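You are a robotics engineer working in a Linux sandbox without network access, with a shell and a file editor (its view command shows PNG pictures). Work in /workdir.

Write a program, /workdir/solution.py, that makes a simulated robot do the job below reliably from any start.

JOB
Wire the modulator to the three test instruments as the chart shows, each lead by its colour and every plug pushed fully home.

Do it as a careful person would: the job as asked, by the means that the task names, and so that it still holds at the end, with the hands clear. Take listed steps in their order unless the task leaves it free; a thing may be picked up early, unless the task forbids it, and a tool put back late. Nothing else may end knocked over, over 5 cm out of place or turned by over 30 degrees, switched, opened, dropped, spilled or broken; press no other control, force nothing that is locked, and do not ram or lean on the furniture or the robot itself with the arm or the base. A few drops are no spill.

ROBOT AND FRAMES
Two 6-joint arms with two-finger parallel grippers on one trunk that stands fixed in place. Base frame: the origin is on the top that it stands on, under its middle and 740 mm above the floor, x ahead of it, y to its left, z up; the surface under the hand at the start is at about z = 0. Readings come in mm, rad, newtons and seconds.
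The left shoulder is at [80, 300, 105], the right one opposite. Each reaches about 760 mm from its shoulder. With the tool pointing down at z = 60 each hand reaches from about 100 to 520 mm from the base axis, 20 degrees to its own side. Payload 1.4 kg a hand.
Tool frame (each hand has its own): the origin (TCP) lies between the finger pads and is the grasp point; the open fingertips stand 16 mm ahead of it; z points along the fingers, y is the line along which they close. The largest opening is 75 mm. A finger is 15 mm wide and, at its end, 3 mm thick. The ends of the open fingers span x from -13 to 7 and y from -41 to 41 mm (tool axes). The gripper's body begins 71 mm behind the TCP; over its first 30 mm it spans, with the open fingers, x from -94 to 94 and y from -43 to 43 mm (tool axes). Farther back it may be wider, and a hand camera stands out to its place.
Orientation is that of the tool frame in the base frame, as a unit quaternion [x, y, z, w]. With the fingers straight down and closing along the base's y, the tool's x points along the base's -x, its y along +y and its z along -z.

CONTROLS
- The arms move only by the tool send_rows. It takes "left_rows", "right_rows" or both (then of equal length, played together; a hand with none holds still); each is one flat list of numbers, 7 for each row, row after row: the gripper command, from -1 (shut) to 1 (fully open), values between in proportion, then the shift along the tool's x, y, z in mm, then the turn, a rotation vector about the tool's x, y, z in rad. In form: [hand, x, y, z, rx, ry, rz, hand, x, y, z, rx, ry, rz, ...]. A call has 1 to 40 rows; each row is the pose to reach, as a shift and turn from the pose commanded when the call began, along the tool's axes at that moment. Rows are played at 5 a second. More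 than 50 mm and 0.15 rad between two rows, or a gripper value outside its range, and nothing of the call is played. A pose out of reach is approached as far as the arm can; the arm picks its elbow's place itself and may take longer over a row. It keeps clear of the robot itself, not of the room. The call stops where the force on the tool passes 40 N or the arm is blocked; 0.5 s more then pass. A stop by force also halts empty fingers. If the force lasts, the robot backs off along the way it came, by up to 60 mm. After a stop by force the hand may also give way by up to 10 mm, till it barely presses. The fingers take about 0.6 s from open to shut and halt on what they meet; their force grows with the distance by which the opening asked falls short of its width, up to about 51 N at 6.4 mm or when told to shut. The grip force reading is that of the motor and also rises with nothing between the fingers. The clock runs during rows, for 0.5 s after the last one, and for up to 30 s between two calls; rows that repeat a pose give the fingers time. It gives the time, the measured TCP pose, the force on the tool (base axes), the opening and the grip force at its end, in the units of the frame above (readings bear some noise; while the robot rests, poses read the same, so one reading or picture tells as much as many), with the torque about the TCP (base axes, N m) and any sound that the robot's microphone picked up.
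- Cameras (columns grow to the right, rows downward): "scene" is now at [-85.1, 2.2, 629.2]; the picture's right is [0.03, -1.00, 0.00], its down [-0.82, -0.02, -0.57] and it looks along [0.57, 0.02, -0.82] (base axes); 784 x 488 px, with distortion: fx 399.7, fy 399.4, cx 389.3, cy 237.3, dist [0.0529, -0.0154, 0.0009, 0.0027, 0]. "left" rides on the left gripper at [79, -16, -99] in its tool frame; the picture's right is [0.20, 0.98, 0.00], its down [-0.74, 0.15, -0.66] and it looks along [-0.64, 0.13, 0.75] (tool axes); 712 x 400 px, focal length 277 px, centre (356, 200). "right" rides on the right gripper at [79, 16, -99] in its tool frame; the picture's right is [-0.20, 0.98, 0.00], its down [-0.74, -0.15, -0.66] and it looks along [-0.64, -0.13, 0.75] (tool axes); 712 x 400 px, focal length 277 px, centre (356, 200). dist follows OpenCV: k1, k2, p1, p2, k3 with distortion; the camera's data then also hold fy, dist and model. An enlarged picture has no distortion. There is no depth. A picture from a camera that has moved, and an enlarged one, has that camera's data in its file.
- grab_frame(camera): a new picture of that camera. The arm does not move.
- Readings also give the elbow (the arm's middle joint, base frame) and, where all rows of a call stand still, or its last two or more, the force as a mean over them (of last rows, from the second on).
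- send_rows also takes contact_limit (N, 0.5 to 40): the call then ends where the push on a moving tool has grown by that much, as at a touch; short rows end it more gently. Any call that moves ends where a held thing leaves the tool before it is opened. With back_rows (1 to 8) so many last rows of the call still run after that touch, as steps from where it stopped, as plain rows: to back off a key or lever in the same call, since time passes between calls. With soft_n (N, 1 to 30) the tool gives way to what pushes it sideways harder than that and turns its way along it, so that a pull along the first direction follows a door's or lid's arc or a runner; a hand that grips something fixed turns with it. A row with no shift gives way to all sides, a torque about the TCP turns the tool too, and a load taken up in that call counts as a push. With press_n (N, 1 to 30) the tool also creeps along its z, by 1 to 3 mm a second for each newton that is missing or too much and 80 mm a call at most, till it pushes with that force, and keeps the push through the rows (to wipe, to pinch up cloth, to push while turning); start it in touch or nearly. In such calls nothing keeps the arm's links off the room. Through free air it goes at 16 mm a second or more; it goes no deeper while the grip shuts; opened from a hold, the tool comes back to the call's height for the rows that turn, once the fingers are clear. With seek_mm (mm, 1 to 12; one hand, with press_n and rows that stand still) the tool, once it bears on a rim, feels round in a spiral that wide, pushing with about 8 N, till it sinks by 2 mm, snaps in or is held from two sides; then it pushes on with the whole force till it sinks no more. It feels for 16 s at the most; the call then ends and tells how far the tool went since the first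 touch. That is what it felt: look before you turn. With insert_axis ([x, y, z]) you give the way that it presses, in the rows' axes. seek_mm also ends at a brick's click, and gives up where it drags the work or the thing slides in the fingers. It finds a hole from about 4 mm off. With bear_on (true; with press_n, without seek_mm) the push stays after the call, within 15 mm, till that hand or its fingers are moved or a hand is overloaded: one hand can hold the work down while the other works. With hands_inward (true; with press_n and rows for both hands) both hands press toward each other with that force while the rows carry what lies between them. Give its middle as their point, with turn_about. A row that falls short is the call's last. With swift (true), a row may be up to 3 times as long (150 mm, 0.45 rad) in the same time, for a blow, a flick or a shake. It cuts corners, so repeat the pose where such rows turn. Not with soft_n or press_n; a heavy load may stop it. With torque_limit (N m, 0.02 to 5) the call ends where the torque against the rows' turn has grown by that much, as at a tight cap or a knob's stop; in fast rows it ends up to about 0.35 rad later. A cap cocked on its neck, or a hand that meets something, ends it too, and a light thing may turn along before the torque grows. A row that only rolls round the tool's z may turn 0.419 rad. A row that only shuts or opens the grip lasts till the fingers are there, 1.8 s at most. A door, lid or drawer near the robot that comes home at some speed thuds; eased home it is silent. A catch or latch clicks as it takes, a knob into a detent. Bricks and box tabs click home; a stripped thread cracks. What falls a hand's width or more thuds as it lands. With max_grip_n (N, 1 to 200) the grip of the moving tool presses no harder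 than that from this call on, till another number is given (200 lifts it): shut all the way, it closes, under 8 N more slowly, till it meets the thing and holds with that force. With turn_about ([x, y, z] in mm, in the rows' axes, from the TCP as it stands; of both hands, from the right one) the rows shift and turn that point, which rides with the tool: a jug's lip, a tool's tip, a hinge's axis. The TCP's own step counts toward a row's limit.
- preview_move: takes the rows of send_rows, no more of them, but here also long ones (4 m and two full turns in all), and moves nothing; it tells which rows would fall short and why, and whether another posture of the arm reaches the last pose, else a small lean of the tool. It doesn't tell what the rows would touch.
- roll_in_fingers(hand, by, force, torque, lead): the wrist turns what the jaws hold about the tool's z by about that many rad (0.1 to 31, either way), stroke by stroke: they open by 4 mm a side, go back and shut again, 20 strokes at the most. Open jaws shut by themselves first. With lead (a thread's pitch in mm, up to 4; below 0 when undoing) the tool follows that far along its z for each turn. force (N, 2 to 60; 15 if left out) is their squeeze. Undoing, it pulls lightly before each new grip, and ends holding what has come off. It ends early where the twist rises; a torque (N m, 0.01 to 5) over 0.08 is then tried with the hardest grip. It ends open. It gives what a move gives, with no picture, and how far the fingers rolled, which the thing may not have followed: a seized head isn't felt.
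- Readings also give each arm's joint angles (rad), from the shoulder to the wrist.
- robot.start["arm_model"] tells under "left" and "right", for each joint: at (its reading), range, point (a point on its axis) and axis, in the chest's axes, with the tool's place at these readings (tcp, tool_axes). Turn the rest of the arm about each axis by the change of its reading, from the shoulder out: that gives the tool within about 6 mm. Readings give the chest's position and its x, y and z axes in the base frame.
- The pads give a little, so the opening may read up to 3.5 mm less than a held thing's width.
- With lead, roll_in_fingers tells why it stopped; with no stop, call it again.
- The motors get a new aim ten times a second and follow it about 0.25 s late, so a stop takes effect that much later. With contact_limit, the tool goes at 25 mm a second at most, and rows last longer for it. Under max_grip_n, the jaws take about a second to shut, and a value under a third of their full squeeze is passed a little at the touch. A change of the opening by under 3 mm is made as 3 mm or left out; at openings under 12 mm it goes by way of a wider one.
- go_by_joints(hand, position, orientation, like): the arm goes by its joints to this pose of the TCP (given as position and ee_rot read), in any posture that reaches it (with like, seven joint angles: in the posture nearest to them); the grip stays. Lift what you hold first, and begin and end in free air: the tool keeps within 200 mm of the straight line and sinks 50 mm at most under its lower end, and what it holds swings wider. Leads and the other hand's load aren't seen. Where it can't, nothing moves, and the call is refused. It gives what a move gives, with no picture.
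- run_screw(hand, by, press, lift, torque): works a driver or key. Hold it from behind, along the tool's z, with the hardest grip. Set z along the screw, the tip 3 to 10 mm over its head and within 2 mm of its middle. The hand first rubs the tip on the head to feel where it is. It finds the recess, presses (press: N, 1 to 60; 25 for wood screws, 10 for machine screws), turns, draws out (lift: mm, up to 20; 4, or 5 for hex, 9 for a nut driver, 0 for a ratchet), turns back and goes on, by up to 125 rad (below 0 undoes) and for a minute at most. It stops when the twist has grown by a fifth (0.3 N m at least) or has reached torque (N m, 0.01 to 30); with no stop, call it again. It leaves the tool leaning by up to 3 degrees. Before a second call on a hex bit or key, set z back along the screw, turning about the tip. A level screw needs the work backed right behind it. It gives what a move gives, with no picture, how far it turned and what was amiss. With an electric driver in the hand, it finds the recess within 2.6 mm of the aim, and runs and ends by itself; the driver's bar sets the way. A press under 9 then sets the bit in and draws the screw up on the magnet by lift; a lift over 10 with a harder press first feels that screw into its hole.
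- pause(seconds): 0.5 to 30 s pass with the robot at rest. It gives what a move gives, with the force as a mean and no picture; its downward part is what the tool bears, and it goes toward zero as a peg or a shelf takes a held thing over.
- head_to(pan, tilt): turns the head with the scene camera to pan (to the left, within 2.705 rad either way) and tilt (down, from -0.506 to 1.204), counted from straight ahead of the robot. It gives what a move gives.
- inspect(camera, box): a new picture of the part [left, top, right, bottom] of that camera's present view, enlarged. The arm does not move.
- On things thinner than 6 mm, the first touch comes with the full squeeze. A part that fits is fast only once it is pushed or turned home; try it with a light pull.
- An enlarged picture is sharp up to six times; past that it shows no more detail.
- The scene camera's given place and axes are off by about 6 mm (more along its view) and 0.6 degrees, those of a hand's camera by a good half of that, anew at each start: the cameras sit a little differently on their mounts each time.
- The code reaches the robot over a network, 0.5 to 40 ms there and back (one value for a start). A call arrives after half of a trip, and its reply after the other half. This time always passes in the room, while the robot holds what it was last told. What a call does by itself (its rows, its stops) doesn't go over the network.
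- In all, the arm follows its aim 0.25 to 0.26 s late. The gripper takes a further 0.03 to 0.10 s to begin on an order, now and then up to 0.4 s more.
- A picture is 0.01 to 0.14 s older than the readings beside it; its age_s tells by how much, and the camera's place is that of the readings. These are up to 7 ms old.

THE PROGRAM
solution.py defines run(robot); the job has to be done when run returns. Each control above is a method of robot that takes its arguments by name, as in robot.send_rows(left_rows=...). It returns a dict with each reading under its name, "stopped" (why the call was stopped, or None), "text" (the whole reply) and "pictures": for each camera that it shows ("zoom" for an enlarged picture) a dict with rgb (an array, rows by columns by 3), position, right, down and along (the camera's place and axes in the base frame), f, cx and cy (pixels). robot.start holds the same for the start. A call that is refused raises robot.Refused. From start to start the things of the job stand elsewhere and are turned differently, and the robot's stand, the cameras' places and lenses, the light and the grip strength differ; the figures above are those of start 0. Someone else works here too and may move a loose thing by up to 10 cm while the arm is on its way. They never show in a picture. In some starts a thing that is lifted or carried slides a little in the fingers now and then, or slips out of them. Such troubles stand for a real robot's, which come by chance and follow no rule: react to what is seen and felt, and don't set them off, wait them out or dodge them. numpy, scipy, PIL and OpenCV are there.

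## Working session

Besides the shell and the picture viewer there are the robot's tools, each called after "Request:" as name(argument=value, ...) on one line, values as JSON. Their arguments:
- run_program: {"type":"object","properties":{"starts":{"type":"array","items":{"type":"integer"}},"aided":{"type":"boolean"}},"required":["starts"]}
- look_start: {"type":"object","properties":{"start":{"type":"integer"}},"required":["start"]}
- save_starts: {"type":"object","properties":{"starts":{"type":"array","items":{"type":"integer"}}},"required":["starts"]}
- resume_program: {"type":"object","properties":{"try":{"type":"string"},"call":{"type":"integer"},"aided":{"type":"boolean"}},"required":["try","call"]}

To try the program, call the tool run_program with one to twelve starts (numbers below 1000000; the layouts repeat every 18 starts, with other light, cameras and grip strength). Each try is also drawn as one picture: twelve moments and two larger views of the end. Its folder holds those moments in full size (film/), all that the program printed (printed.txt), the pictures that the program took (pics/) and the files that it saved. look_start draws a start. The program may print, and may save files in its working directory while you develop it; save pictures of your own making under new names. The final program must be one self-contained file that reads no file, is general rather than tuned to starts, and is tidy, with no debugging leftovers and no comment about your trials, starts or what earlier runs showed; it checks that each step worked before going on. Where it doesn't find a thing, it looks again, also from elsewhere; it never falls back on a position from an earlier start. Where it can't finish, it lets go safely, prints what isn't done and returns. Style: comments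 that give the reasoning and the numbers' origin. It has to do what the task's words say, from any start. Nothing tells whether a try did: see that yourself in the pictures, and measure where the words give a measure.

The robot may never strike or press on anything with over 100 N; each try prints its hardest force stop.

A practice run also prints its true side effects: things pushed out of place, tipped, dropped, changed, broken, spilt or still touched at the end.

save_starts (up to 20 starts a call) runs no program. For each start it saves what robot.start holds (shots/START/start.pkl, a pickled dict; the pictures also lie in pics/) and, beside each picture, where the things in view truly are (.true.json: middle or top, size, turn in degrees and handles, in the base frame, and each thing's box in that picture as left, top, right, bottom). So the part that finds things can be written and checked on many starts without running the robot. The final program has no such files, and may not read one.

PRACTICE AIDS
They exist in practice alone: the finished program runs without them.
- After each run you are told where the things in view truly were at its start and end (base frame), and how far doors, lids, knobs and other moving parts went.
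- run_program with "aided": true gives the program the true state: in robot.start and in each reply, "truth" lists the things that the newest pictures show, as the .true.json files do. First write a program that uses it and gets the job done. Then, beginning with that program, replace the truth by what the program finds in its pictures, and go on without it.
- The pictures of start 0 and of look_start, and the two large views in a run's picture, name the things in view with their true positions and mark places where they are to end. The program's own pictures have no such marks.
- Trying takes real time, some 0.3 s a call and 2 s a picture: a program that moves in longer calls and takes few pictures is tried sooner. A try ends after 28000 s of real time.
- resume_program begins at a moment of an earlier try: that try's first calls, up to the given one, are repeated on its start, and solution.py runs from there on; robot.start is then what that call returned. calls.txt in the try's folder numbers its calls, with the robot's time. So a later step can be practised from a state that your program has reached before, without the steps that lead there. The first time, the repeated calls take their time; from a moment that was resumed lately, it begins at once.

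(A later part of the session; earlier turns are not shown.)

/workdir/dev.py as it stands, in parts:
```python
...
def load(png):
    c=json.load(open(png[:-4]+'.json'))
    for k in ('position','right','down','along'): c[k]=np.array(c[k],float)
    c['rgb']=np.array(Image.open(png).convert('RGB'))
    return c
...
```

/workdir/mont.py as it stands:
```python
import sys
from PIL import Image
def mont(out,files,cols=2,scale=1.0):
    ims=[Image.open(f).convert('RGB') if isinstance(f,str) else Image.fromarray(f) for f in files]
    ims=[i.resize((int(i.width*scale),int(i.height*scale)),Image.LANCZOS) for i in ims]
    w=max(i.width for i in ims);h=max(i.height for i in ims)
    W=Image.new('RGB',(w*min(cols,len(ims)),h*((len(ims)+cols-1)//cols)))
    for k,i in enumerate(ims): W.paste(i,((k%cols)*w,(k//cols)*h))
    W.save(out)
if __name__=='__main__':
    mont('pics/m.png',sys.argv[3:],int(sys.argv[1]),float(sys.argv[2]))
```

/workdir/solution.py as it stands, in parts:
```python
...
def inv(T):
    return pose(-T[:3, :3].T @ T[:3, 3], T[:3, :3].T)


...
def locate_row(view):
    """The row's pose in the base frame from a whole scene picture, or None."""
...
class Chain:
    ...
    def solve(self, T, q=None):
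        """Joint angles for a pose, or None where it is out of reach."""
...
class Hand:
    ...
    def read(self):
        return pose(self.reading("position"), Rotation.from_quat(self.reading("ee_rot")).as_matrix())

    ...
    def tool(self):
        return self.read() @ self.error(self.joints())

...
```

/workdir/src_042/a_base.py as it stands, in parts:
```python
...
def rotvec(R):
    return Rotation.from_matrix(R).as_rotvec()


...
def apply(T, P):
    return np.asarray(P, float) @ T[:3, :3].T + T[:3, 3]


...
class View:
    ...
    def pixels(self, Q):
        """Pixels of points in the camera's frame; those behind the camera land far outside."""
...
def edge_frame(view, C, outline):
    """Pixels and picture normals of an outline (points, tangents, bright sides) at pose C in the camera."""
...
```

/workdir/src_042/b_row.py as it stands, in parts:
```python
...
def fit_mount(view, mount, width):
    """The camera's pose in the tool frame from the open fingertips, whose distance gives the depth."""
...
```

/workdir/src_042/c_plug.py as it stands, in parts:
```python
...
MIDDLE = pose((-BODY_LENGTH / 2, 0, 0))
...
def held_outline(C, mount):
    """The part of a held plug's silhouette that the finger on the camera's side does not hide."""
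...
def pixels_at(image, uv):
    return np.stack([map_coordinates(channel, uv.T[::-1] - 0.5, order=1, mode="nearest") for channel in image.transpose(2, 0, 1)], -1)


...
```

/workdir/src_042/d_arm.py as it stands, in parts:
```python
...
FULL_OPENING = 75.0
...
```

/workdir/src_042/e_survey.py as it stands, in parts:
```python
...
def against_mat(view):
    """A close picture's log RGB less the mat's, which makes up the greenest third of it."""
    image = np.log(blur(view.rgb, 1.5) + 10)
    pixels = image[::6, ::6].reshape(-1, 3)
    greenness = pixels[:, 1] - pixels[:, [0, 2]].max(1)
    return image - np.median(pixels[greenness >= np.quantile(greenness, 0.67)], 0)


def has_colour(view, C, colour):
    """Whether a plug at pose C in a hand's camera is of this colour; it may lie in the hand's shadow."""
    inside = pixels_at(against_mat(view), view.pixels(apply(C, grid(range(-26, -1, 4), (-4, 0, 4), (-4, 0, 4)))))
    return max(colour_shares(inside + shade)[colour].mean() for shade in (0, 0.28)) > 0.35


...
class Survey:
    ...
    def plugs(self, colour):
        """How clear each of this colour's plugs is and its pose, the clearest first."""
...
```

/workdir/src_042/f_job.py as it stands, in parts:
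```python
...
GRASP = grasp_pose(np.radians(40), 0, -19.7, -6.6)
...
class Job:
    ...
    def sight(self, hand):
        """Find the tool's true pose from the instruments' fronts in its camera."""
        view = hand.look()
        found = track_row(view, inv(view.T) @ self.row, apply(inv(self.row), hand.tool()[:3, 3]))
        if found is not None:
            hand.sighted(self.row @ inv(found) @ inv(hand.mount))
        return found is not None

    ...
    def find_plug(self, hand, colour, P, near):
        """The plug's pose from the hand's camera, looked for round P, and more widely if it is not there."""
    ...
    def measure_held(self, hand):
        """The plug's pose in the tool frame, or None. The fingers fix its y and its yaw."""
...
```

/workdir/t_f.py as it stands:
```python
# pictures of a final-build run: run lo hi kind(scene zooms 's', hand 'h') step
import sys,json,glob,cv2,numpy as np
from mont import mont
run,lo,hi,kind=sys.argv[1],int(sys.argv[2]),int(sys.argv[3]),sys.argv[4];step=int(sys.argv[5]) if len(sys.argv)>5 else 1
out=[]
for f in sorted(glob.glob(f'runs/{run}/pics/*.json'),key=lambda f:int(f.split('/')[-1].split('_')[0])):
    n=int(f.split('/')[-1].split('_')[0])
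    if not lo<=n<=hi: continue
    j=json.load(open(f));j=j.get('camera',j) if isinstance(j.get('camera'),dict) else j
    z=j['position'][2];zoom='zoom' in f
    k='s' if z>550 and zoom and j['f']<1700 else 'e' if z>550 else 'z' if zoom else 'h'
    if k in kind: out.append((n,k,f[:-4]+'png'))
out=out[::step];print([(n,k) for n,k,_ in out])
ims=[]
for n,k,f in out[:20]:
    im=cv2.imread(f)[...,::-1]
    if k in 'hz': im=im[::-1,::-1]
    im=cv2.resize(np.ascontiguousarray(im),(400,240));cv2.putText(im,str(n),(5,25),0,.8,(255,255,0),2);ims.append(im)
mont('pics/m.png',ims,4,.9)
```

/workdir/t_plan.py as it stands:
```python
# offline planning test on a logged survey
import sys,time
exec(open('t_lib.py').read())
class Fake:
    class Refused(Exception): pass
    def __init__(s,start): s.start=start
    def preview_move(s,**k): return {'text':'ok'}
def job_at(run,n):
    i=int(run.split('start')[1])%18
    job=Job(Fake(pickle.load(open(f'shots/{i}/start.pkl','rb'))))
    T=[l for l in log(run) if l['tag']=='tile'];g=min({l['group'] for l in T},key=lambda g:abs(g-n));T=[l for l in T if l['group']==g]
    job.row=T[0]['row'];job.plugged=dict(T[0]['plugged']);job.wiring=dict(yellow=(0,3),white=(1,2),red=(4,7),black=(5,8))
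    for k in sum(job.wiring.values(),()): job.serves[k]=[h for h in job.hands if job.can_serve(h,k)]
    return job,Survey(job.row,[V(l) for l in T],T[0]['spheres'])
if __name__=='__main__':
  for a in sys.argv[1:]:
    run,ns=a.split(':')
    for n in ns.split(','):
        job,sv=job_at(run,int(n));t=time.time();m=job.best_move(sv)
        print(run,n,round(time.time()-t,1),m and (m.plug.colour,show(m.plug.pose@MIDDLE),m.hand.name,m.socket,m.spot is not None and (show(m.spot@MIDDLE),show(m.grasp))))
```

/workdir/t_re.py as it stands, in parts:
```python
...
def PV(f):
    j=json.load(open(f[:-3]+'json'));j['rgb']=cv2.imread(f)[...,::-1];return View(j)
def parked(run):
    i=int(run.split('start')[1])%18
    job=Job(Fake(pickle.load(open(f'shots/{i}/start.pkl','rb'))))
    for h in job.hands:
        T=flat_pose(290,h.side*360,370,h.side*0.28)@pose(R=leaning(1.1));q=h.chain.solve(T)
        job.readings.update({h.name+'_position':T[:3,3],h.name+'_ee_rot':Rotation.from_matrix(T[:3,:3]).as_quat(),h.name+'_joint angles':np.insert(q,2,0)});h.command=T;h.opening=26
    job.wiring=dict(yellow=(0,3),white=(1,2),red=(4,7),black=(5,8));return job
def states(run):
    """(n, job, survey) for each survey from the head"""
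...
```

```bash
cd /workdir && cat > t_fp2.py <<'EOF'
import sys
exec(open('t_re.py').read())
run='043_start329';job=parked(run);hand=job.hands[1];mount0=hand.mount.copy()
fs=sorted(glob.glob(f'runs/{run}/pics/*.png'),key=lambda f:int(f.split('/')[-1].split('_')[0]));num=lambda f:int(f.split('/')[-1].split('_')[0])
job.row=locate_row(PV([f for f in fs if 'scene' in f][1]));print('row',job.row[:3,3].round(1))
v0=PV(glob.glob(f'runs/{run}/pics/*_right.png') and [f for f in fs if 'right' in f][0]);print(fs[:30][::1] and [f.split('/')[-1] for f in fs[:45]])
def at(f):
    v=PV(f);T=v.T@inv(mount0);q=hand.chain.solve(T)
    job.readings.update({'right_position':T[:3,3],'right_ee_rot':Rotation.from_matrix(T[:3,:3]).as_quat(),'right_joint angles':np.insert(q,2,0)})
    v.T=hand.tool()@hand.mount;return v
grabs=[l.split() for l in open(f'runs/{run}/calls.txt')]
import re
print([(g[0],g[3]) for g in grabs[:45]])
EOF
python t_fp2.py; grep -n "def has_colour" -A14 solution.py; cat runs/043_start329/pics/641_right.json
```

```text
row [397.1 -28.9   0. ]
['000_scene.png', '000_left.png', '000_right.png', '005_scene.png', '006_zoom.png', '009_zoom.png', '012_left.png', '015_left.png', '019_left.png', '023_zoom.png', '026_right.png', '029_right.png', '033_right.png', '047_zoom.png', '048_zoom.png', '071_zoom.png', '073_zoom.png', '086_zoom.png', '087_zoom.png', '093_zoom.png', '095_zoom.png', '108_zoom.png', '109_zoom.png', '128_zoom.png', '130_zoom.png', '138_zoom.png', '141_right.png', '143_right.png', '145_right.png', '147_right.png', '149_right.png', '151_right.png', '153_right.png', '155_right.png', '158_right.png', '168_zoom.png', '169_zoom.png', '170_zoom.png', '190_zoom.png', '192_zoom.png', '204_zoom.png', '205_zoom.png', '206_zoom.png', '223_zoom.png', '226_zoom.png']
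[('1', 'send_rows'), ('2', 'send_rows'), ('3', 'head_to'), ('4', 'grab_frame'), ('5', 'inspect'), ('6', 'send_rows'), ('7', 'inspect'), ('8', 'preview_move'), ('9', 'send_rows'), ('10', 'grab_frame'), ('11', 'preview_move'), ('12', 'send_rows'), ('13', 'grab_frame'), ('14', 'preview_move'), ('15', 'send_rows'), ('16', 'grab_frame'), ('17', 'send_rows'), ('18', 'send_rows'), ('19', 'inspect'), ('20', 'preview_move'), ('21', 'send_rows'), ('22', 'grab_frame'), ('23', 'preview_move'), ('24', 'send_rows'), ('25', 'grab_frame'), ('26', 'preview_move'), ('27', 'send_rows'), ('28', 'grab_frame'), ('29', 'send_rows'), ('30', 'preview_move'), ('31', 'preview_move'), ('32', 'preview_move'), ('33', 'preview_move'), ('34', 'preview_move'), ('35', 'preview_move'), ('36', 'preview_move'), ('37', 'preview_move'), ('38', 'preview_move'), ('39', 'preview_move'), ('40', 'preview_move'), ('41', 'inspect'), ('42', 'inspect'), ('43', 'preview_move'), ('44', 'preview_move'), ('45', 'preview_move')]
835:def has_colour(view, C, colour):
836-    """Whether a plug at pose C in a hand's camera is of this colour; it may lie in the hand's shadow."""
837-    inside = pixels_at(against_mat(view), view.pixels(apply(C, grid(range(-26, -1, 4), (-4, 0, 4), (-4, 0, 4)))))
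838-    return max(colour_shares(inside + shade)[colour].mean() for shade in (0, 0.28)) > 0.35
839-
840-
841-def chart_plane(y, z):
842-    """Points of the row frame on the card that leans behind the instruments; a rough plane will do."""
843-    return np.stack([200 + 0.4 * (z - 133), y, z], -1)
844-
845-
846-def read_chart(view, row):
847-    """Each colour's two sockets, or None. The chart draws the ten sockets as grey discs, in their true order."""
848-    y, z = np.meshgrid(np.arange(300, -300, -0.5), np.arange(260, 60, -0.5))
849-    image = np.log(blur(view.sample(view.rgb, apply(row, chart_plane(y, z))), 1.0) + 10)
{"position": [245.8, -19.5, 83.3], "right": [0.1567, 0.9789, 0.1314], "down": [0.2245, -0.1649, 0.9604], "along": [0.9618, -0.1209, -0.2456], "f": 276.7, "cx": 356.0, "cy": 200.0, "age_s": 0.05}
```

```bash
cd /workdir && sed -i '/^grabs=/,$d' t_fp2.py && sed -i 's/;print(fs\[:30\].*$//' t_fp2.py && cat >> t_fp2.py <<'EOF'
F=lambda n:[f for f in fs if num(f)==n][0]
v=at(F(23));m,share=fit_mount(v,hand.mount,FULL_OPENING);print('mount',share,(inv(mount0)@m)[:3,3].round(1),rotvec((inv(mount0)@m)[:3,:3]).round(3));hand.mount=m
def look(at_=None,radius=30): return at(queue.pop(0))
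hand.look=look
def sights(lo,hi):
    global queue
    for f in fs:
        if 'right' in f and lo<num(f)<hi: queue=[f];job.sight(hand)
_fit=fit_plug
def fit_plug(view,*a,**k):
    r=_fit(view,*a,**k)
    for C,s in r[:5]: print('    ',round(s,2),(view.T@C@MIDDLE)[:3,3].round(1),Rotation.from_matrix((view.T@C)[:3,:3]).as_euler('xyz').round(2),has_colour(view,C,'black'))
    print();return r
np.set_printoptions(suppress=True)
last=10
for n,job2,sv in states(run):
    if n in (657,721,741):
        sights(last,n);last=n;print(n,hand.offsets.round(3))
        P=sv().plugs('black')[0][1];print('survey',(P@MIDDLE)[:3,3].round(1))
        queue=[F(k) for k in {657:(661,663,664),721:(724,726,727),741:(744,746)}[n]]
        P=job.find_plug(hand,'black',P,False);print('hover',(P@MIDDLE)[:3,3].round(1))
        try: P=job.find_plug(hand,'black',P,True);print('near',(P@MIDDLE)[:3,3].round(1))
        except Exception as e: print(e)
EOF
python t_fp2.py
```

```text
row [397.1 -28.9   0. ]
mount 0.5892857142857143 [-3.1  1.4  0.7] [-0. -0. -0.]
657 [  0.    0.   -0.   -0.    0.1  -0.  -13.2   0.4  -4.1]
survey [ 214.  -418.2    7. ]
     0.76 [ 207.4 -436.8    1.9] [-0.  -0.1 -1.4] True
     0.54 [ 207.4 -435.5    1.8] [-0.  -0.2 -1.4] True
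     0.52 [ 207.7 -418.3   12.7] [ 0.   0.  -1.5] True
     0.46 [ 208.4 -422.2   12.2] [ 1.  -0.  -1.4] True
     0.42 [ 207.8 -417.7   13.7] [ 0.   0.1 -1.4] True

hover [ 207.4 -436.8    1.9]
     0.53 [ 206.2 -434.6    4.2] [-0.  -0.  -1.5] True
     0.52 [ 206.2 -435.3    3.3] [-0.  -0.1 -1.5] True
     0.52 [ 206.1 -434.8    3.5] [-0.  -0.1 -1.5] True
     0.49 [ 206.1 -434.     3.9] [-0.  -0.1 -1.5] True
     0.49 [ 206.1 -434.3    3.7] [-0.  -0.1 -1.5] True

     0.67 [ 205.1 -440.6   -3.8] [-0.   0.2 -1.6] True
     0.61 [ 205.6 -434.8    2.2] [-0.   0.1 -1.5] True
     0.58 [ 205.9 -434.    -1.2] [-0.   0.2 -1.5] True
     0.57 [ 206.2 -433.8    4. ] [-0.  -0.1 -1.5] True
     0.57 [ 206.2 -433.9    4. ] [-0.  -0.1 -1.5] True

near [ 205.1 -440.6   -3.8]
721 [  0.    0.   -0.   -0.    0.1  -0.  -13.1   0.4  -3.6]
survey [ 214.5 -387.     7. ]
     0.72 [ 208.6 -399.     4.6] [-0.  -0.1 -1.2] True
     0.71 [ 208.8 -399.7    4.5] [-0.  -0.  -1.2] True
     0.7 [ 208.8 -399.5    4.7] [-0.  -0.  -1.2] True
     0.62 [ 207.1 -390.8    9.5] [-0.   0.  -1.2] True
     0.62 [ 208.5 -398.1    5.7] [-0.1  0.  -1.2] True

hover [ 208.6 -399.     4.6]
     0.54 [ 208.9 -401.8    4.1] [-0.  -0.1 -1.2] True
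     0.54 [ 208.9 -401.7    4.1] [-0.  -0.1 -1.2] True
     0.52 [ 208.8 -401.6    4.2] [-0.  -0.1 -1.2] True
     0.51 [ 208.8 -401.3    4.3] [-0.  -0.1 -1.2] True
     0.5 [ 208.7 -401.     4.5] [-0.  -0.1 -1.2] True

     0.57 [ 209.1 -403.     3.6] [-0.  -0.1 -1.2] True
     0.57 [ 208.9 -402.4    4.5] [-0.  -0.  -1.2] True
     0.56 [ 209.  -402.5    4.5] [-0.  -0.  -1.2] True
     0.56 [ 208.7 -403.1    3.6] [-0.  -0.1 -1.3] True
     0.55 [ 209.1 -402.9    3.7] [-0.  -0.1 -1.2] True

near [ 209.1 -403.     3.6]
741 [  0.    0.   -0.   -0.    0.1  -0.  -13.1   0.4  -3.6]
survey [ 214.1 -386.6    7. ]
     0.75 [ 209.2 -399.8    4.2] [-0.  -0.  -1.2] True
     0.74 [ 209.2 -399.8    4.3] [-0.  -0.  -1.2] True
     0.73 [ 209.2 -399.7    4.3] [-0.  -0.  -1.2] True
     0.71 [ 208.9 -398.7    4.5] [-0.  -0.1 -1.2] True
     0.48 [ 207.5 -387.3   11.7] [ 0.   0.1 -1.2] True

hover [ 209.2 -399.8    4.2]
     0.65 [ 208.4 -399.9    4.7] [-0.  -0.1 -1.2] True
     0.64 [ 208.4 -399.9    4.7] [-0.  -0.1 -1.2] True
     0.63 [ 208.4 -399.9    4.7] [-0.  -0.1 -1.2] True
     0.56 [ 208.8 -401.6    3.8] [-0.  -0.1 -1.2] True
     0.56 [ 208.8 -401.6    3.8] [-0.  -0.1 -1.2] True

near [ 208.4 -399.9    4.7]
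```

```bash
cd /workdir && cat src/x_dev.py src/e_insert.py; ls -d runs/039* runs/040* | head -3
```

```text
def wrap(owner,name,after=None,before=None):
    get=(lambda:owner[name]) if isinstance(owner,dict) else (lambda:getattr(owner,name))
    f=get()
    def g(*a,**k):
        if before: before(*a,**k)
        r=f(*a,**k)
        if after: after(r,*a,**k)
        return r
    if isinstance(owner,dict): owner[name]=g
    else: setattr(owner,name,g)
import time
D={}
def keep(tag,view,**kw):
    LOG.append(dict(tag=tag,png=cv2.imencode('.png',view.rgb.astype(np.uint8))[1],f=view.f,centre=view.centre,T=view.T,dist=view.dist,n=D['robot'].n,**kw))
def tell(h,tag=''):
    extra=[l[:90] for l in h.readings['text'].split('\n') if not l.startswith(('left_','right_','chest','head','t:','left joints','right joints','stops so'))]
    I=D.get('ins')
    print('    ',tag,show(inv(I.S)@h.tool()@I.tip) if I else show(h.tool()),'F',h.reading('contact_force'),'#',D['robot'].n,*extra)
def a_fit(r,view,guesses,prior,sigma,reach,outline_at=None):
    keep('held' if outline_at else 'find',view,C=r[0][0],fits=r,prior=prior,share=r[0][1],name=D.get('colour'),mount=D['hand'].mount)
    print('  ','held' if outline_at else 'find',show(inv(prior)@r[0][0]),round(r[0][1],2),'#',D['robot'].n)
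wrap(globals(),'fit_plug',a_fit)
wrap(globals(),'fit_mount',lambda r,v,m,w:(print('mount',r[0][:3,3],round(r[1],2)),keep('mount',v,mount=m)))
wrap(globals(),'read_chart',lambda r,v,row:(print('chart',r,show(row)),keep('chart',v,row=row)))
def b_make(s,move):
    D.update(hand=move.hand,colour=move.plug.colour,ins=None)
    print('== move'+'CORD'*move.by_cord+'TOW'*(move.draws and not move.by_cord),move.plug.colour,round(move.plug.clarity,2),move.hand.name,show(move.plug.pose@MIDDLE),'->',move.socket if move.spot is None else show(move.spot@MIDDLE)+' grasp '+show(move.grasp),'#',D['robot'].n,'t',s.readings['t'])
    if len(s.failures)>=D['cap']: raise Setback('dev cap')
wrap(Job,'make',before=b_make)
wrap(Job,'pick',lambda r,s,move:print('   picked',show(inv(move.plug.pose@MIDDLE)@r@MIDDLE),move.hand.reading('grip_width'),move.hand.reading('contact_force')))
wrap(Job,'measure_held',lambda r,s,hand:print('   measured',*((show(GRASP@r),True) if r is not None else ('NONE',))))
wrap(Insertion,'drive_home',lambda r,s:(tell(s.hand,f'INSERTED {r}'),D.update(ins=None)))
wrap(Insertion,'__init__',lambda r,s,*a:D.update(ins=s))
wrap(Job,'sight',lambda r,s,hand:tell(hand,'sight' if r else 'SIGHT FAILED'))
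wrap(Job,'prepare',lambda r,s:print('serves',{k:''.join(h.name[0] for h in v) for k,v in s.serves.items()},[np.r_[np.degrees(h.offsets[:6]),h.offsets[6:]] for h in s.hands],'t',s.readings['t']))
wrap(Insertion,'push',lambda r,s,*a:tell(s.hand,f'pushed {r}'))
wrap(Insertion,'comes_away',lambda r,s:tell(s.hand,f'comes away {r}'))
wrap(Hand,'wind_up',before=lambda h,*a:tell(h,'push') if D.get('ins') else None)
wrap(Hand,'touch_down',lambda r,h,T:tell(h,'touched'))
wrap(Hand,'grip',before=lambda h,o,*a:tell(h,'open') if o>0 else None)
def a_survey(r,s,row,views,spheres):
    for v in views: keep('tile',v,row=row,spheres=spheres,group=D['robot'].n,plugged=dict(D['job'].plugged),q=[h.joints() for h in D['job'].hands])
wrap(Survey,'__init__',a_survey)
wrap(Job,'loose_plugs',lambda r,s,sv:print('loose',*[f"{p.colour[0]}{(p.pose@MIDDLE)[:2,3].round()}/{np.degrees(heading(p.pose)):.0f}/{p.clarity:.2f}" for p in r],'#',D['robot'].n))
wrap(Job,'best_move',lambda r,s,sv:print('  cpu',round(time.process_time()-D['t0'],1),'#',D['robot'].n),lambda s,sv:D.update(t0=time.process_time()))
def a_seat(r,view,row,k):
    D.setdefault('seats',[]).append(f"{k}:{r if r is None else round(r,1)}")
    if r is None or abs(r)>.8 or len(D['job'].plugged)==8: keep('seat',view,row=row,k=k,stage=str(D['job'].readings['t']),out=r)
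wrap(globals(),'standing_out',a_seat)
wrap(Job,'check_seats',lambda r,s:print('seats',*D.pop('seats',[])))
def run(robot):
    import sys;out=sys.stdout;sys.stdout=open('out.txt','w',1)
    robot=D['robot']=Proxy(robot);job=D['job']=Job(robot);D['cap']=8
    try:
        try: job.work()
        except (Setback,robot.Refused) as e: print('Stopping',e);job.let_go()
        job.report()
    except Exception:
        import traceback;open('crash.txt','w').write(traceback.format_exc());print('CRASH')
    finally: print('END plugged',job.plugged,'t',job.readings['t']);dump();sys.stdout=out;print(len(job.plugged),len(job.failures))


# ---------------------------------------------------------------- one plug into one socket

MAX_PUSH = 31.0         # N: the firmest plugs need 30, and one more step stays under the robot's stop at 40
SEATING_PUSH = 16.0     # after the snap the plug slides under 12 N; the rest allows for the joints' friction
FORCE_STEP = 4.0


class Insertion:
    """One try. S is the socket's pose, held the plug's in the tool frame, and sight finds the tool's true pose."""

    def __init__(self, hand, S, held, pin, sight):
        self.hand, self.S, self.pin, self.sight = hand, S, pin, sight
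        self.tip = held @ pose((pin, 0, 0))
        self.sag = inv(hand.tool()) @ hand.command

    def place(self):
        """The pin's tip in the socket's frame."""
        return (inv(self.S) @ self.hand.tool() @ self.tip)[:3, 3]

    def aim(self, depth, y=0.0, z=0.0):
        return self.S @ pose((depth, y, z)) @ inv(self.tip)

    def steer(self, depth, gain):
        self.hand.nudge(self.aim(depth), gain)
        self.sight(self.hand)
        return self.place()

    def enter(self):
        """Bring the pin to the hole and on until it bears, steering by the camera."""
        self.sight(self.hand)
        for depth in (-9, -6, -5, -5, -5):
            now = self.steer(depth, 0.85)
            if depth > -7 and np.hypot(*now[1:]) < 0.8:
                break
        self.sag = inv(self.hand.tool()) @ self.hand.command
        # The arm is so soft that a command 5 mm beyond a touch presses with only 2 or 3 N.
        behind, retreats = 0.0, 0
        for _ in range(22):
            # The joints slip in jerks. The hole's mouth centres a pin to 0.5 mm; one that bears farther out is on the rim.
            if now[0] < 2 and retreats < 5 and np.hypot(*now[1:]) > (0.9 if behind > 2 else 1.8):
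                now, behind, retreats = self.steer(min(now[0], -3) - behind, 0.85), 0.0, retreats + 1
            elif behind > 4.5:
                break
            else:
                before, now = now, self.steer(now[0] + 4, 0.75)
                behind = max(0.0, behind + 3 - (now[0] - before[0]))

    def push(self, force=MAX_PUSH):
        """Push straight, harder step by step; returns whether the plug snapped home."""
        hand, along = self.hand, self.S[:3, 0]
        snaps, line = hand.snaps, self.place()
        before = line[0]
        for _ in range(14):
            now = self.place()
            # A pin beside the hole skids over the front; one that has gone on is held by the hole.
            skids = np.hypot(*(now - line)[1:]) > (4.5 if now[0] - line[0] < 4 else 9)
            if hand.snaps > snaps or skids or -hand.reading("contact_force") @ along > force:
                break
            try:
                hand.nudge(self.aim(2 * now[0] - before, *line[1:]), 0.7, hand.wind_up(FORCE_STEP * along, self.S[:3, 3]))
            except Setback:
                break
            before = now[0]
        return hand.snaps > snaps

    def relax(self, depth):
        """Take the strain out of the arm, which would otherwise jump when the fingers open."""
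        self.hand.follow([self.aim(depth) @ self.sag], step=12)

    def seat(self):
        """The snap comes up to 2 mm before the plug is fully home."""
        self.push(SEATING_PUSH)
        self.relax(self.pin)

    def comes_away(self):
        """Try the plug with a light pull."""
        start = self.place()[0]
        for _ in range(3):
            self.hand.nudge(self.aim(start - 4), 0.7, self.hand.wind_up(-0.75 * FORCE_STEP * self.S[:3, 0], self.S[:3, 3]))
            if self.place()[0] < start - 6:
                return True
        return False

    def drive_home(self):
        """Whether the plug is home. If it is not, the pin is clear of the front again."""
        for _ in range(3):
            if self.push():
                break
            depth = np.clip(self.place()[0] - 4, 0, self.pin)   # the hand gives by about 4 mm under the push
            self.relax(depth)
            if self.comes_away():
                self.relax(-18)
                return False
            # No snap, yet the socket holds it: it is pushed again, and what three full pushes don't move is home.
            self.relax(depth)
        self.seat()
        return True
runs/039_start265
runs/039_start266
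runs/039_start267
```

```bash
cd /workdir && cat > t_dz.py <<'EOF'
import glob,pickle,numpy as np
exec(open('solution_042.py').read())
np.set_printoptions(suppress=True,precision=2,linewidth=160)
R=[]
for d in sorted(glob.glob('runs/0[34]*_start*/log.pkl')):
    if d<'runs/036': continue
    L=pickle.load(open(d,'rb'));prev=None
    for l in L:
        if l['tag']=='tile': prev=None
        if l['tag']!='find': continue
        P=l['T']@l['C']@MIDDLE;Q=l['T']@l['prior']@MIDDLE
        near=prev is not None and l['T'][2,3]<prev-20
        if prev is None: prev=l['T'][2,3]
        R.append((d[5:17],l['n'],l['name'],near,l['f'][0],l['share'],P[2,3],P[2,3]-Q[2,3],np.linalg.norm((P-Q)[:2,3]),Rotation.from_matrix(P[:3,:3]).as_euler('xyz')[1]))
print(len(R))
N=[r for r in R if r[3] and r[5]>.38];H=[r for r in R if not r[3] and r[5]>.45]
q=[0,.2,1,5,50,95,99,99.8,100]
print('near dz',len(N),np.percentile([r[7] for r in N],q));print('near z',np.percentile([r[6] for r in N],q));print('hover z',len(H),np.percentile([r[6] for r in H],q))
for r in N:
    if r[7]<-3.2 or r[7]>5: print(*r[:3],np.array(r[4:]))
EOF
python t_dz.py
```

```text
974
near dz 481 [-8.54 -6.7  -4.47 -1.04  0.1   3.55  4.36  5.09  5.41]
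near z [-3.93 -3.82 -0.18  2.28  5.67 11.55 13.61 16.15 16.21]
hover z 483 [-3.27 -2.69 -1.51  0.77  5.58 11.85 13.89 15.85 16.49]
038_start249 767 black [1000.1     0.6    -3.93   -5.81    3.87    0.15]
038_start254 80 black [1296.1     0.74    4.89    5.41    6.35    0.04]
038_start257 421 black [1005.2     0.66   -1.41   -4.45    3.67    0.14]
038_start259 871 red [995.     0.51   1.11  -6.62   4.82  -0.13]
039_start265 101 black [1417.4     0.73    1.92   -4.54    1.88   -0.01]
040_start285 350 black [1358.7     0.79    7.21    5.07    5.06    0.03]
040_start295 442 yellow [1401.      0.62    1.62   -8.54    8.03    0.03]
040_start304 62 red [946.     0.86   1.08  -4.56   4.19   0.02]
```

```bash
cd /workdir && python t_f.py 043_start333 0 2000 z | cut -c1-1800; python t_f.py 043_start337 0 2000 z | cut -c1-1800
```

```text
[(9, 'z'), (23, 'z'), (80, 'z'), (82, 'z'), (122, 'z'), (124, 'z'), (140, 'z'), (142, 'z'), (150, 'z'), (266, 'z'), (269, 'z'), (305, 'z'), (307, 'z'), (313, 'z'), (347, 'z'), (387, 'z'), (389, 'z'), (397, 'z'), (459, 'z'), (461, 'z'), (496, 'z'), (498, 'z'), (516, 'z'), (518, 'z'), (526, 'z'), (564, 'z'), (567, 'z'), (574, 'z'), (627, 'z'), (629, 'z'), (637, 'z'), (670, 'z'), (672, 'z'), (679, 'z'), (681, 'z'), (683, 'z'), (742, 'z'), (744, 'z'), (746, 'z'), (789, 'z'), (791, 'z'), (794, 'z'), (849, 'z'), (851, 'z'), (859, 'z'), (861, 'z'), (863, 'z'), (911, 'z'), (914, 'z'), (916, 'z'), (973, 'z'), (975, 'z'), (977, 'z'), (1043, 'z'), (1045, 'z'), (1066, 'z'), (1068, 'z'), (1075, 'z'), (1147, 'z'), (1149, 'z'), (1169, 'z'), (1171, 'z'), (1178, 'z')]
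[(9, 'z'), (23, 'z'), (72, 'z'), (74, 'z'), (111, 'z'), (113, 'z'), (135, 'z'), (137, 'z'), (145, 'z'), (204, 'z'), (206, 'z'), (242, 'z'), (244, 'z'), (277, 'z'), (280, 'z'), (287, 'z'), (323, 'z'), (325, 'z'), (332, 'z'), (368, 'z'), (370, 'z'), (378, 'z'), (432, 'z'), (434, 'z'), (442, 'z'), (444, 'z'), (446, 'z'), (494, 'z'), (496, 'z'), (498, 'z'), (550, 'z'), (552, 'z'), (554, 'z'), (616, 'z'), (618, 'z'), (626, 'z'), (679, 'z'), (681, 'z'), (688, 'z'), (722, 'z'), (724, 'z'), (725, 'z'), (733, 'z'), (803, 'z'), (805, 'z'), (849, 'z'), (851, 'z'), (873, 'z'), (875, 'z'), (882, 'z')]
```

```bash
cd /workdir && cat > t_m.py <<'EOF'
import sys,glob,cv2,numpy as np
from mont import mont
ims=[]
for a in sys.argv[1:]:
    run,ns=a.split(':')
    for n in ns.split(','):
        f=glob.glob(f'runs/{run}/pics/{int(n):03d}_*.png')[0]
        im=cv2.imread(f)[::-1,::-1,::-1];im=cv2.resize(np.ascontiguousarray(im),(712,400));cv2.putText(im,n,(5,45),0,1.5,(255,255,0),3);ims.append(im)
mont('pics/m.png',ims,4,.52)
EOF
ls runs/043_start333/pics | grep 'right.png' | awk -F_ '$1>=683 && $1<=830' | tr '\n' ' '; python t_m.py 043_start333:672,679,681,683,742,851,859,861,863,1075,1178 043_start337:434,442,444,446,626
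```

```text
686_right.png 688_right.png 690_right.png 692_right.png 694_right.png 696_right.png 698_right.png 700_right.png 702_right.png 704_right.png 707_right.png 709_right.png 711_right.png 713_right.png 715_right.png 717_right.png 719_right.png 721_right.png 723_right.png 748_right.png 750_right.png 752_right.png 754_right.png 756_right.png 758_right.png 761_right.png 763_right.png 765_right.png 767_right.png 769_right.png 771_right.png 773_right.png 775_right.png 796_right.png 798_right.png 800_right.png 802_right.png 804_right.png 806_right.png 808_right.png 810_right.png 812_right.png 814_right.png 816_right.png 818_right.png 820_right.png 
```

View /workdir/pics/m.png

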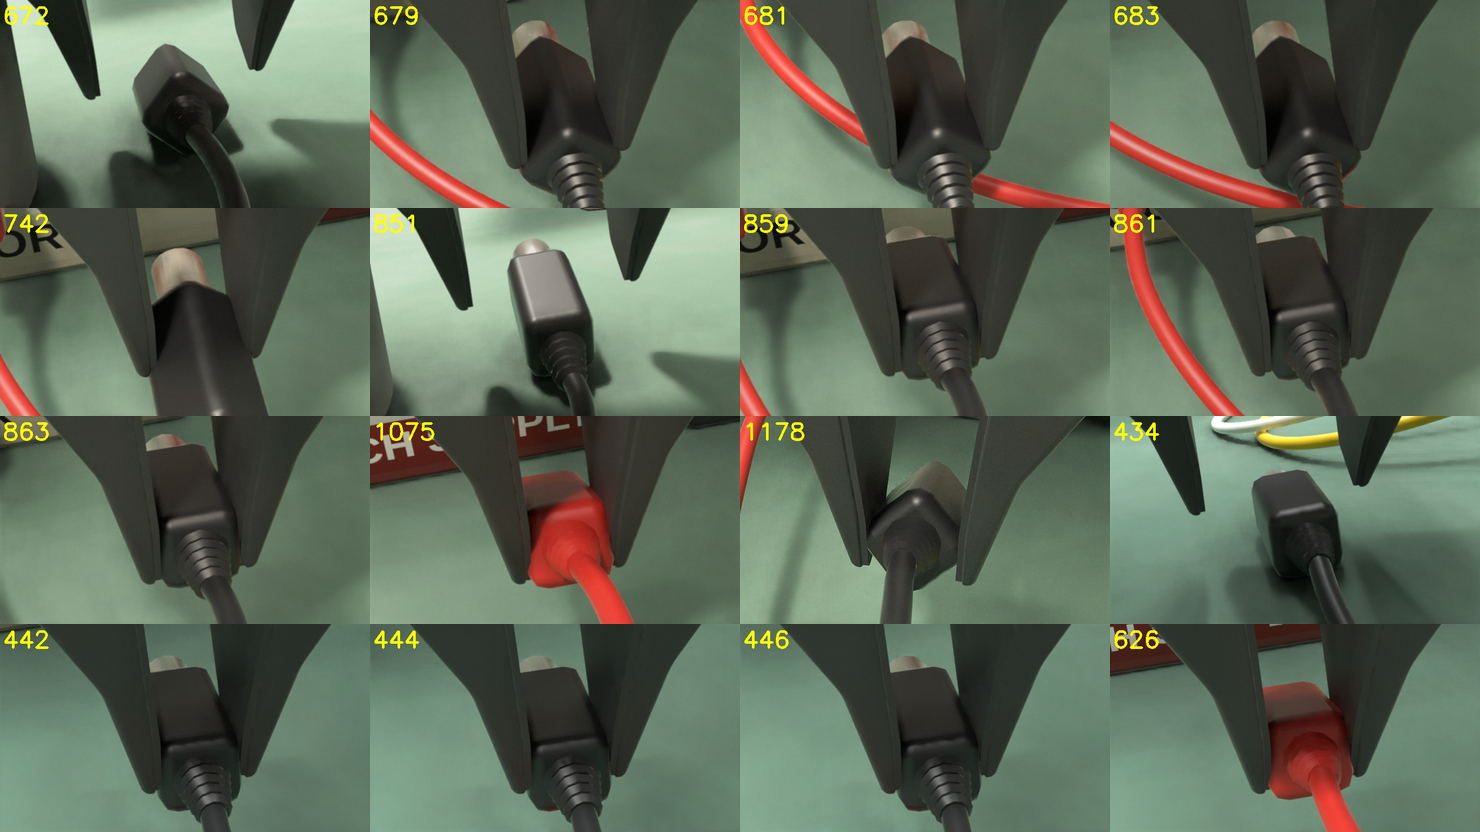

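```bash
cd /workdir && cat > t_mh.py <<'EOF'
import sys
exec(open('t_re.py').read())
from mont import mont
np.set_printoptions(suppress=True,precision=2)
ims=[]
_fit=fit_plug
def fit_plug(view,*a,**k):
    r=_fit(view,*a,**k);last[:]=[view,r];return r
last=[]
for a in sys.argv[1:]:
    run,ns=a.split(':');job=parked(run);hand=job.hands[1];mount0=hand.mount.copy()
    F=lambda n:glob.glob(f'runs/{run}/pics/{int(n):03d}_*.png')[0]
    def at(f):
        v=PV(f);T=v.T@inv(mount0);q=hand.chain.solve(T)
        job.readings.update({'right_position':T[:3,3],'right_ee_rot':Rotation.from_matrix(T[:3,:3]).as_quat(),'right_joint angles':np.insert(q,2,0)})
        v.T=hand.tool()@hand.mount;return v
    hand.mount,share=fit_mount(at(F(23)),hand.mount,FULL_OPENING)
    for n in ns.split(','):
        hand.look=lambda *a:at(F(n))
        r=job.measure_held(hand);view,fits=last;C=inv(GRASP@hand.mount);image=against_mat(view)
        print(n,None if r is None else ((GRASP@r)[:3,3],rotvec((GRASP@r)[:3,:3])))
        for found,s in fits[:3]:
            D,outline=inv(C)@found,held_outline(found,hand.mount)
            _,y,z=(outline[0]@D[:3,:3].T).T;uv,inward=edge_frame(view,found,outline)
            above,below=(pixels_at(image,(uv+d*inward)[(z>5)&(np.abs(y)<5)]) for d in (-8,12))
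            print('    ',round(s,2),(D@MIDDLE)[:3,3],Rotation.from_matrix(D[:3,:3]).as_euler('xyz'),len(above),np.median(np.ptp(above,axis=1)).round(2),np.median(above[:,1]).round(2),np.median(np.ptp(below,axis=1)).round(2))
        im=np.ascontiguousarray((255*(view.rgb/255)**.6).astype(np.uint8))
        for u,v in view.pixels(apply(fits[0][0],held_outline(fits[0][0],hand.mount)[0])): cv2.circle(im,(int(u),int(v)),2,(255,255,0),-1)
        im=np.ascontiguousarray(im[::-1,::-1]);cv2.putText(im,str(n),(5,45),0,1.5,(255,255,0),3);ims.append(im)
mont('pics/m.png',ims,3,.7)
EOF
python t_mh.py 043_start333:679,683,742,859,861,863 043_start337:442,444,494
```

```text
679 None
     0.35 [-14.86  -0.    -5.8 ] [-0.11  0.19 -0.01] 18 0.23 -1.18 0.21
     0.34 [-14.93   0.02  -5.72] [-0.09  0.19 -0.01] 18 0.22 -1.14 0.22
     0.34 [-14.28   0.04  -1.04] [ 0.71 -0.27 -0.1 ] 16 0.24 -0.12 0.26
683 None
     0.42 [-12.86   0.02   0.03] [ 0.69 -0.17 -0.06] 17 0.21 0.15 0.24
     0.41 [-12.85   0.01   0.04] [ 0.69 -0.17 -0.06] 17 0.21 0.15 0.24
     0.37 [-15.72   0.05  -6.74] [-0.16  0.28 -0.02] 25 0.23 -0.9 0.21
742 None
     0.33 [-6.57  0.05  5.09] [-0.03 -0.02 -0.  ] 15 0.2 -0.14 0.2
     0.31 [-8.48  0.05  1.92] [-0.03  0.28 -0.01] 22 0.2 -0.33 0.23
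     0.22 [-23.99  -0.1   -1.83] [0.86 0.14 0.07] 26 0.24 0.02 0.19
859 None
     0.65 [-14.3   -0.     2.05] [-0.02 -0.26  0.  ] 13 0.23 -0.09 0.23
     0.63 [-15.15  -0.     1.83] [-0.03 -0.29  0.01] 13 0.23 -0.08 0.23
     0.63 [-15.15  -0.     1.83] [-0.03 -0.29  0.01] 13 0.23 -0.08 0.23
861 None
     0.64 [-14.61  -0.     1.99] [-0.03 -0.27  0.  ] 13 0.2 0.13 0.22
     0.63 [-15.13  -0.01   1.82] [-0.03 -0.3   0.01] 13 0.2 0.12 0.22
     0.63 [-14.67  -0.     1.98] [-0.03 -0.27  0.  ] 13 0.2 0.13 0.22
863 (array([10.71,  0.04,  5.19]), array([0.  , 0.04, 0.  ]))
     0.64 [-15.12  -0.01   1.82] [-0.03 -0.3   0.01] 13 0.21 -0.12 0.24
     0.63 [-15.11  -0.01   1.82] [-0.03 -0.3   0.01] 13 0.21 -0.12 0.24
     0.63 [-14.49   0.01   2.08] [-0.02 -0.26  0.  ] 13 0.21 -0.12 0.24
442 None
     0.62 [-13.26  -0.08  -1.34] [ 0.02 -0.29 -0.01] 11 0.2 -0.09 0.23
     0.6 [-13.26  -0.08  -1.34] [ 0.02 -0.29 -0.01] 11 0.2 -0.09 0.23
     0.6 [-13.26  -0.08  -1.34] [ 0.02 -0.29 -0.01] 11 0.2 -0.09 0.23
444 None
     0.68 [-13.31  -0.08  -1.32] [ 0.02 -0.29 -0.01] 11 0.19 -0.02 0.23
     0.68 [-13.31  -0.08  -1.32] [ 0.02 -0.29 -0.01] 11 0.19 -0.02 0.23
     0.68 [-13.31  -0.08  -1.32] [ 0.02 -0.29 -0.01] 11 0.19 -0.02 0.23
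494 None
     0.72 [-13.44  -0.06  -1.64] [ 0.01 -0.26 -0.  ] 11 0.2 -0.08 0.24
     0.72 [-13.44  -0.06  -1.64] [ 0.01 -0.26 -0.  ] 11 0.2 -0.08 0.24
     0.72 [-13.44  -0.06  -1.64] [ 0.01 -0.26 -0.  ] 11 0.2 -0.08 0.24
```

View /workdir/pics/m.png

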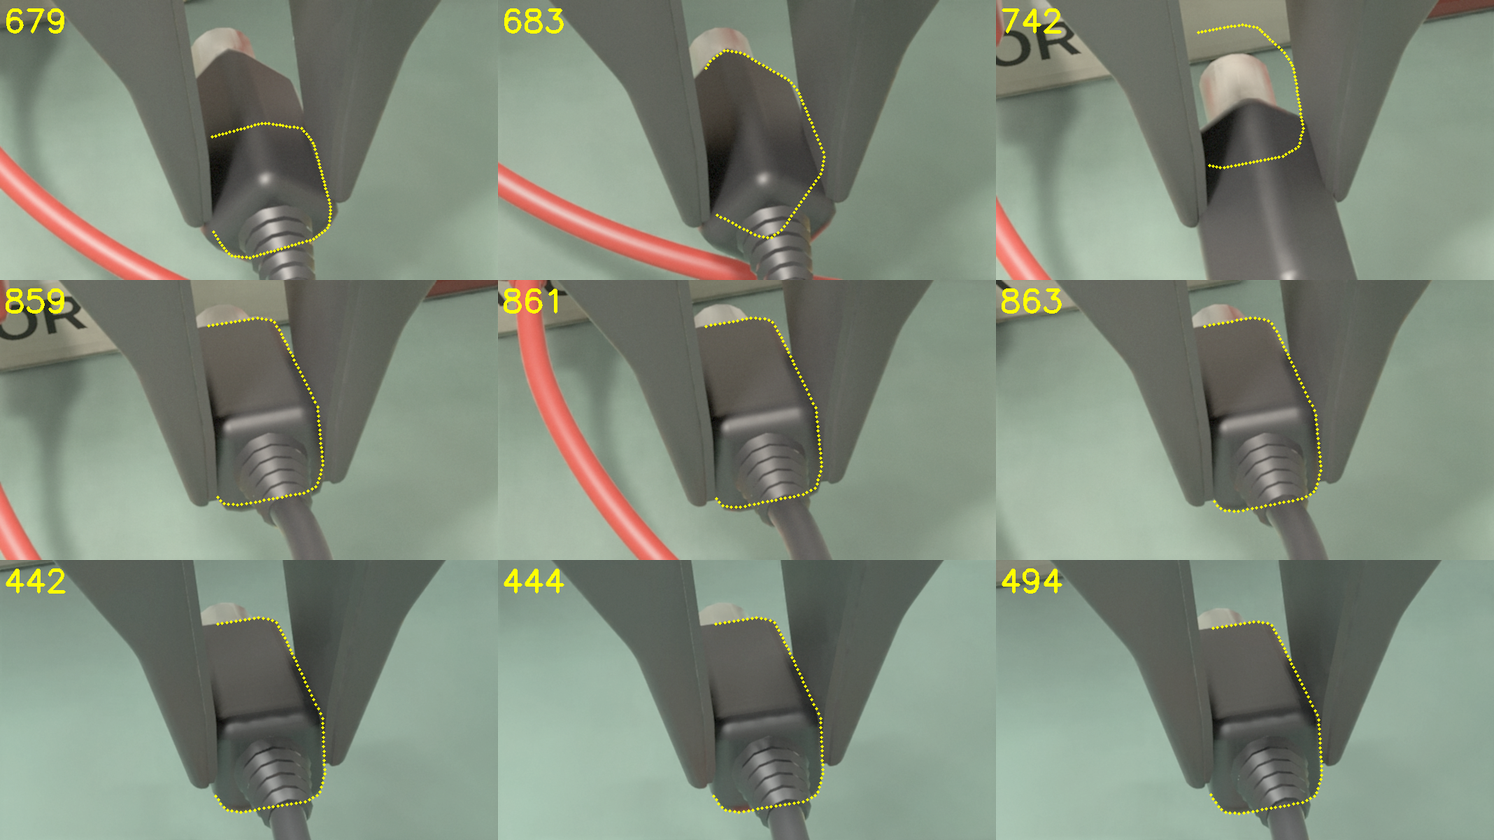

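```bash
cd /workdir && cat > t_bl.py <<'EOF'
import glob,re
for f in sorted(glob.glob('runs/0[34]*_start*/out.txt')):
    if f<'runs/033': continue
    s='';col=''
    for l in open(f):
        if l.startswith('== move'):
            if 'NNN' in s or s.count('F'): print(f[5:17],col,s)
            s='';col=l.split()[2]
        elif 'measured' in l: s+='N' if 'NONE' in l else 'm'
        elif 'INSERTED' in l: s+='T ' if 'True' in l else 'F '
        elif l.startswith('The ') and ':' in l: s+=' | '+l.split(':')[1].strip()[:30]
    if 'NNN' in s or s.count('F'): print(f[5:17],col,s)
EOF
python t_bl.py; cat ed.py | head -30; grep -n "def against_mat" -A12 solution.py
```

```text
033_start105 yellow mF mT 
033_start110 white mF mT 
033_start117 white mF mT 
033_start135 white mF mT 
033_start137 black mF mT 
033_start30/ white NNmF mT 
034_start102 yellow NmF mT 
034_start103 red NNNF mT 
034_start120 white NNNF NNNT 
034_start128 black NNNT 
034_start135 white mF mT 
035_start109 yellow mF mT 
035_start113 white mF mT 
035_start115 red NNNT 
038_start249 white mF mT 
038_start249 yellow mF mT 
039_start277 white mF mT 
040_start280 white mF mT 
040_start284 yellow mF mT 
def sub(f,a,b):
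    s=open(f).read(); assert s.count(a)==1,(f,a,s.count(a)); open(f,'w').write(s.replace(a,b))
def cut(f,a,b,new):
    s=open(f).read(); assert s.count(a)==1,(f,a,s.count(a)); i=s.index(a); j=s.index(b,i+1); open(f,'w').write(s[:i]+new+s[j:])
J='src/f_job.py'
827:def against_mat(view):
828-    """A close picture's log RGB less the mat's, which makes up the greenest third of it."""
829-    image = np.log(blur(view.rgb, 1.5) + 10)
830-    pixels = image[::6, ::6].reshape(-1, 3)
831-    greenness = pixels[:, 1] - pixels[:, [0, 2]].max(1)
832-    return image - np.median(pixels[greenness >= np.quantile(greenness, 0.67)], 0)
833-
834-
835-def has_colour(view, C, colour):
836-    """Whether a plug at pose C in a hand's camera is of this colour; it may lie in the hand's shadow."""
837-    inside = pixels_at(against_mat(view), view.pixels(apply(C, grid(range(-26, -1, 4), (-4, 0, 4), (-4, 0, 4)))))
838-    return max(colour_shares(inside + shade)[colour].mean() for shade in (0, 0.28)) > 0.35
839-
```

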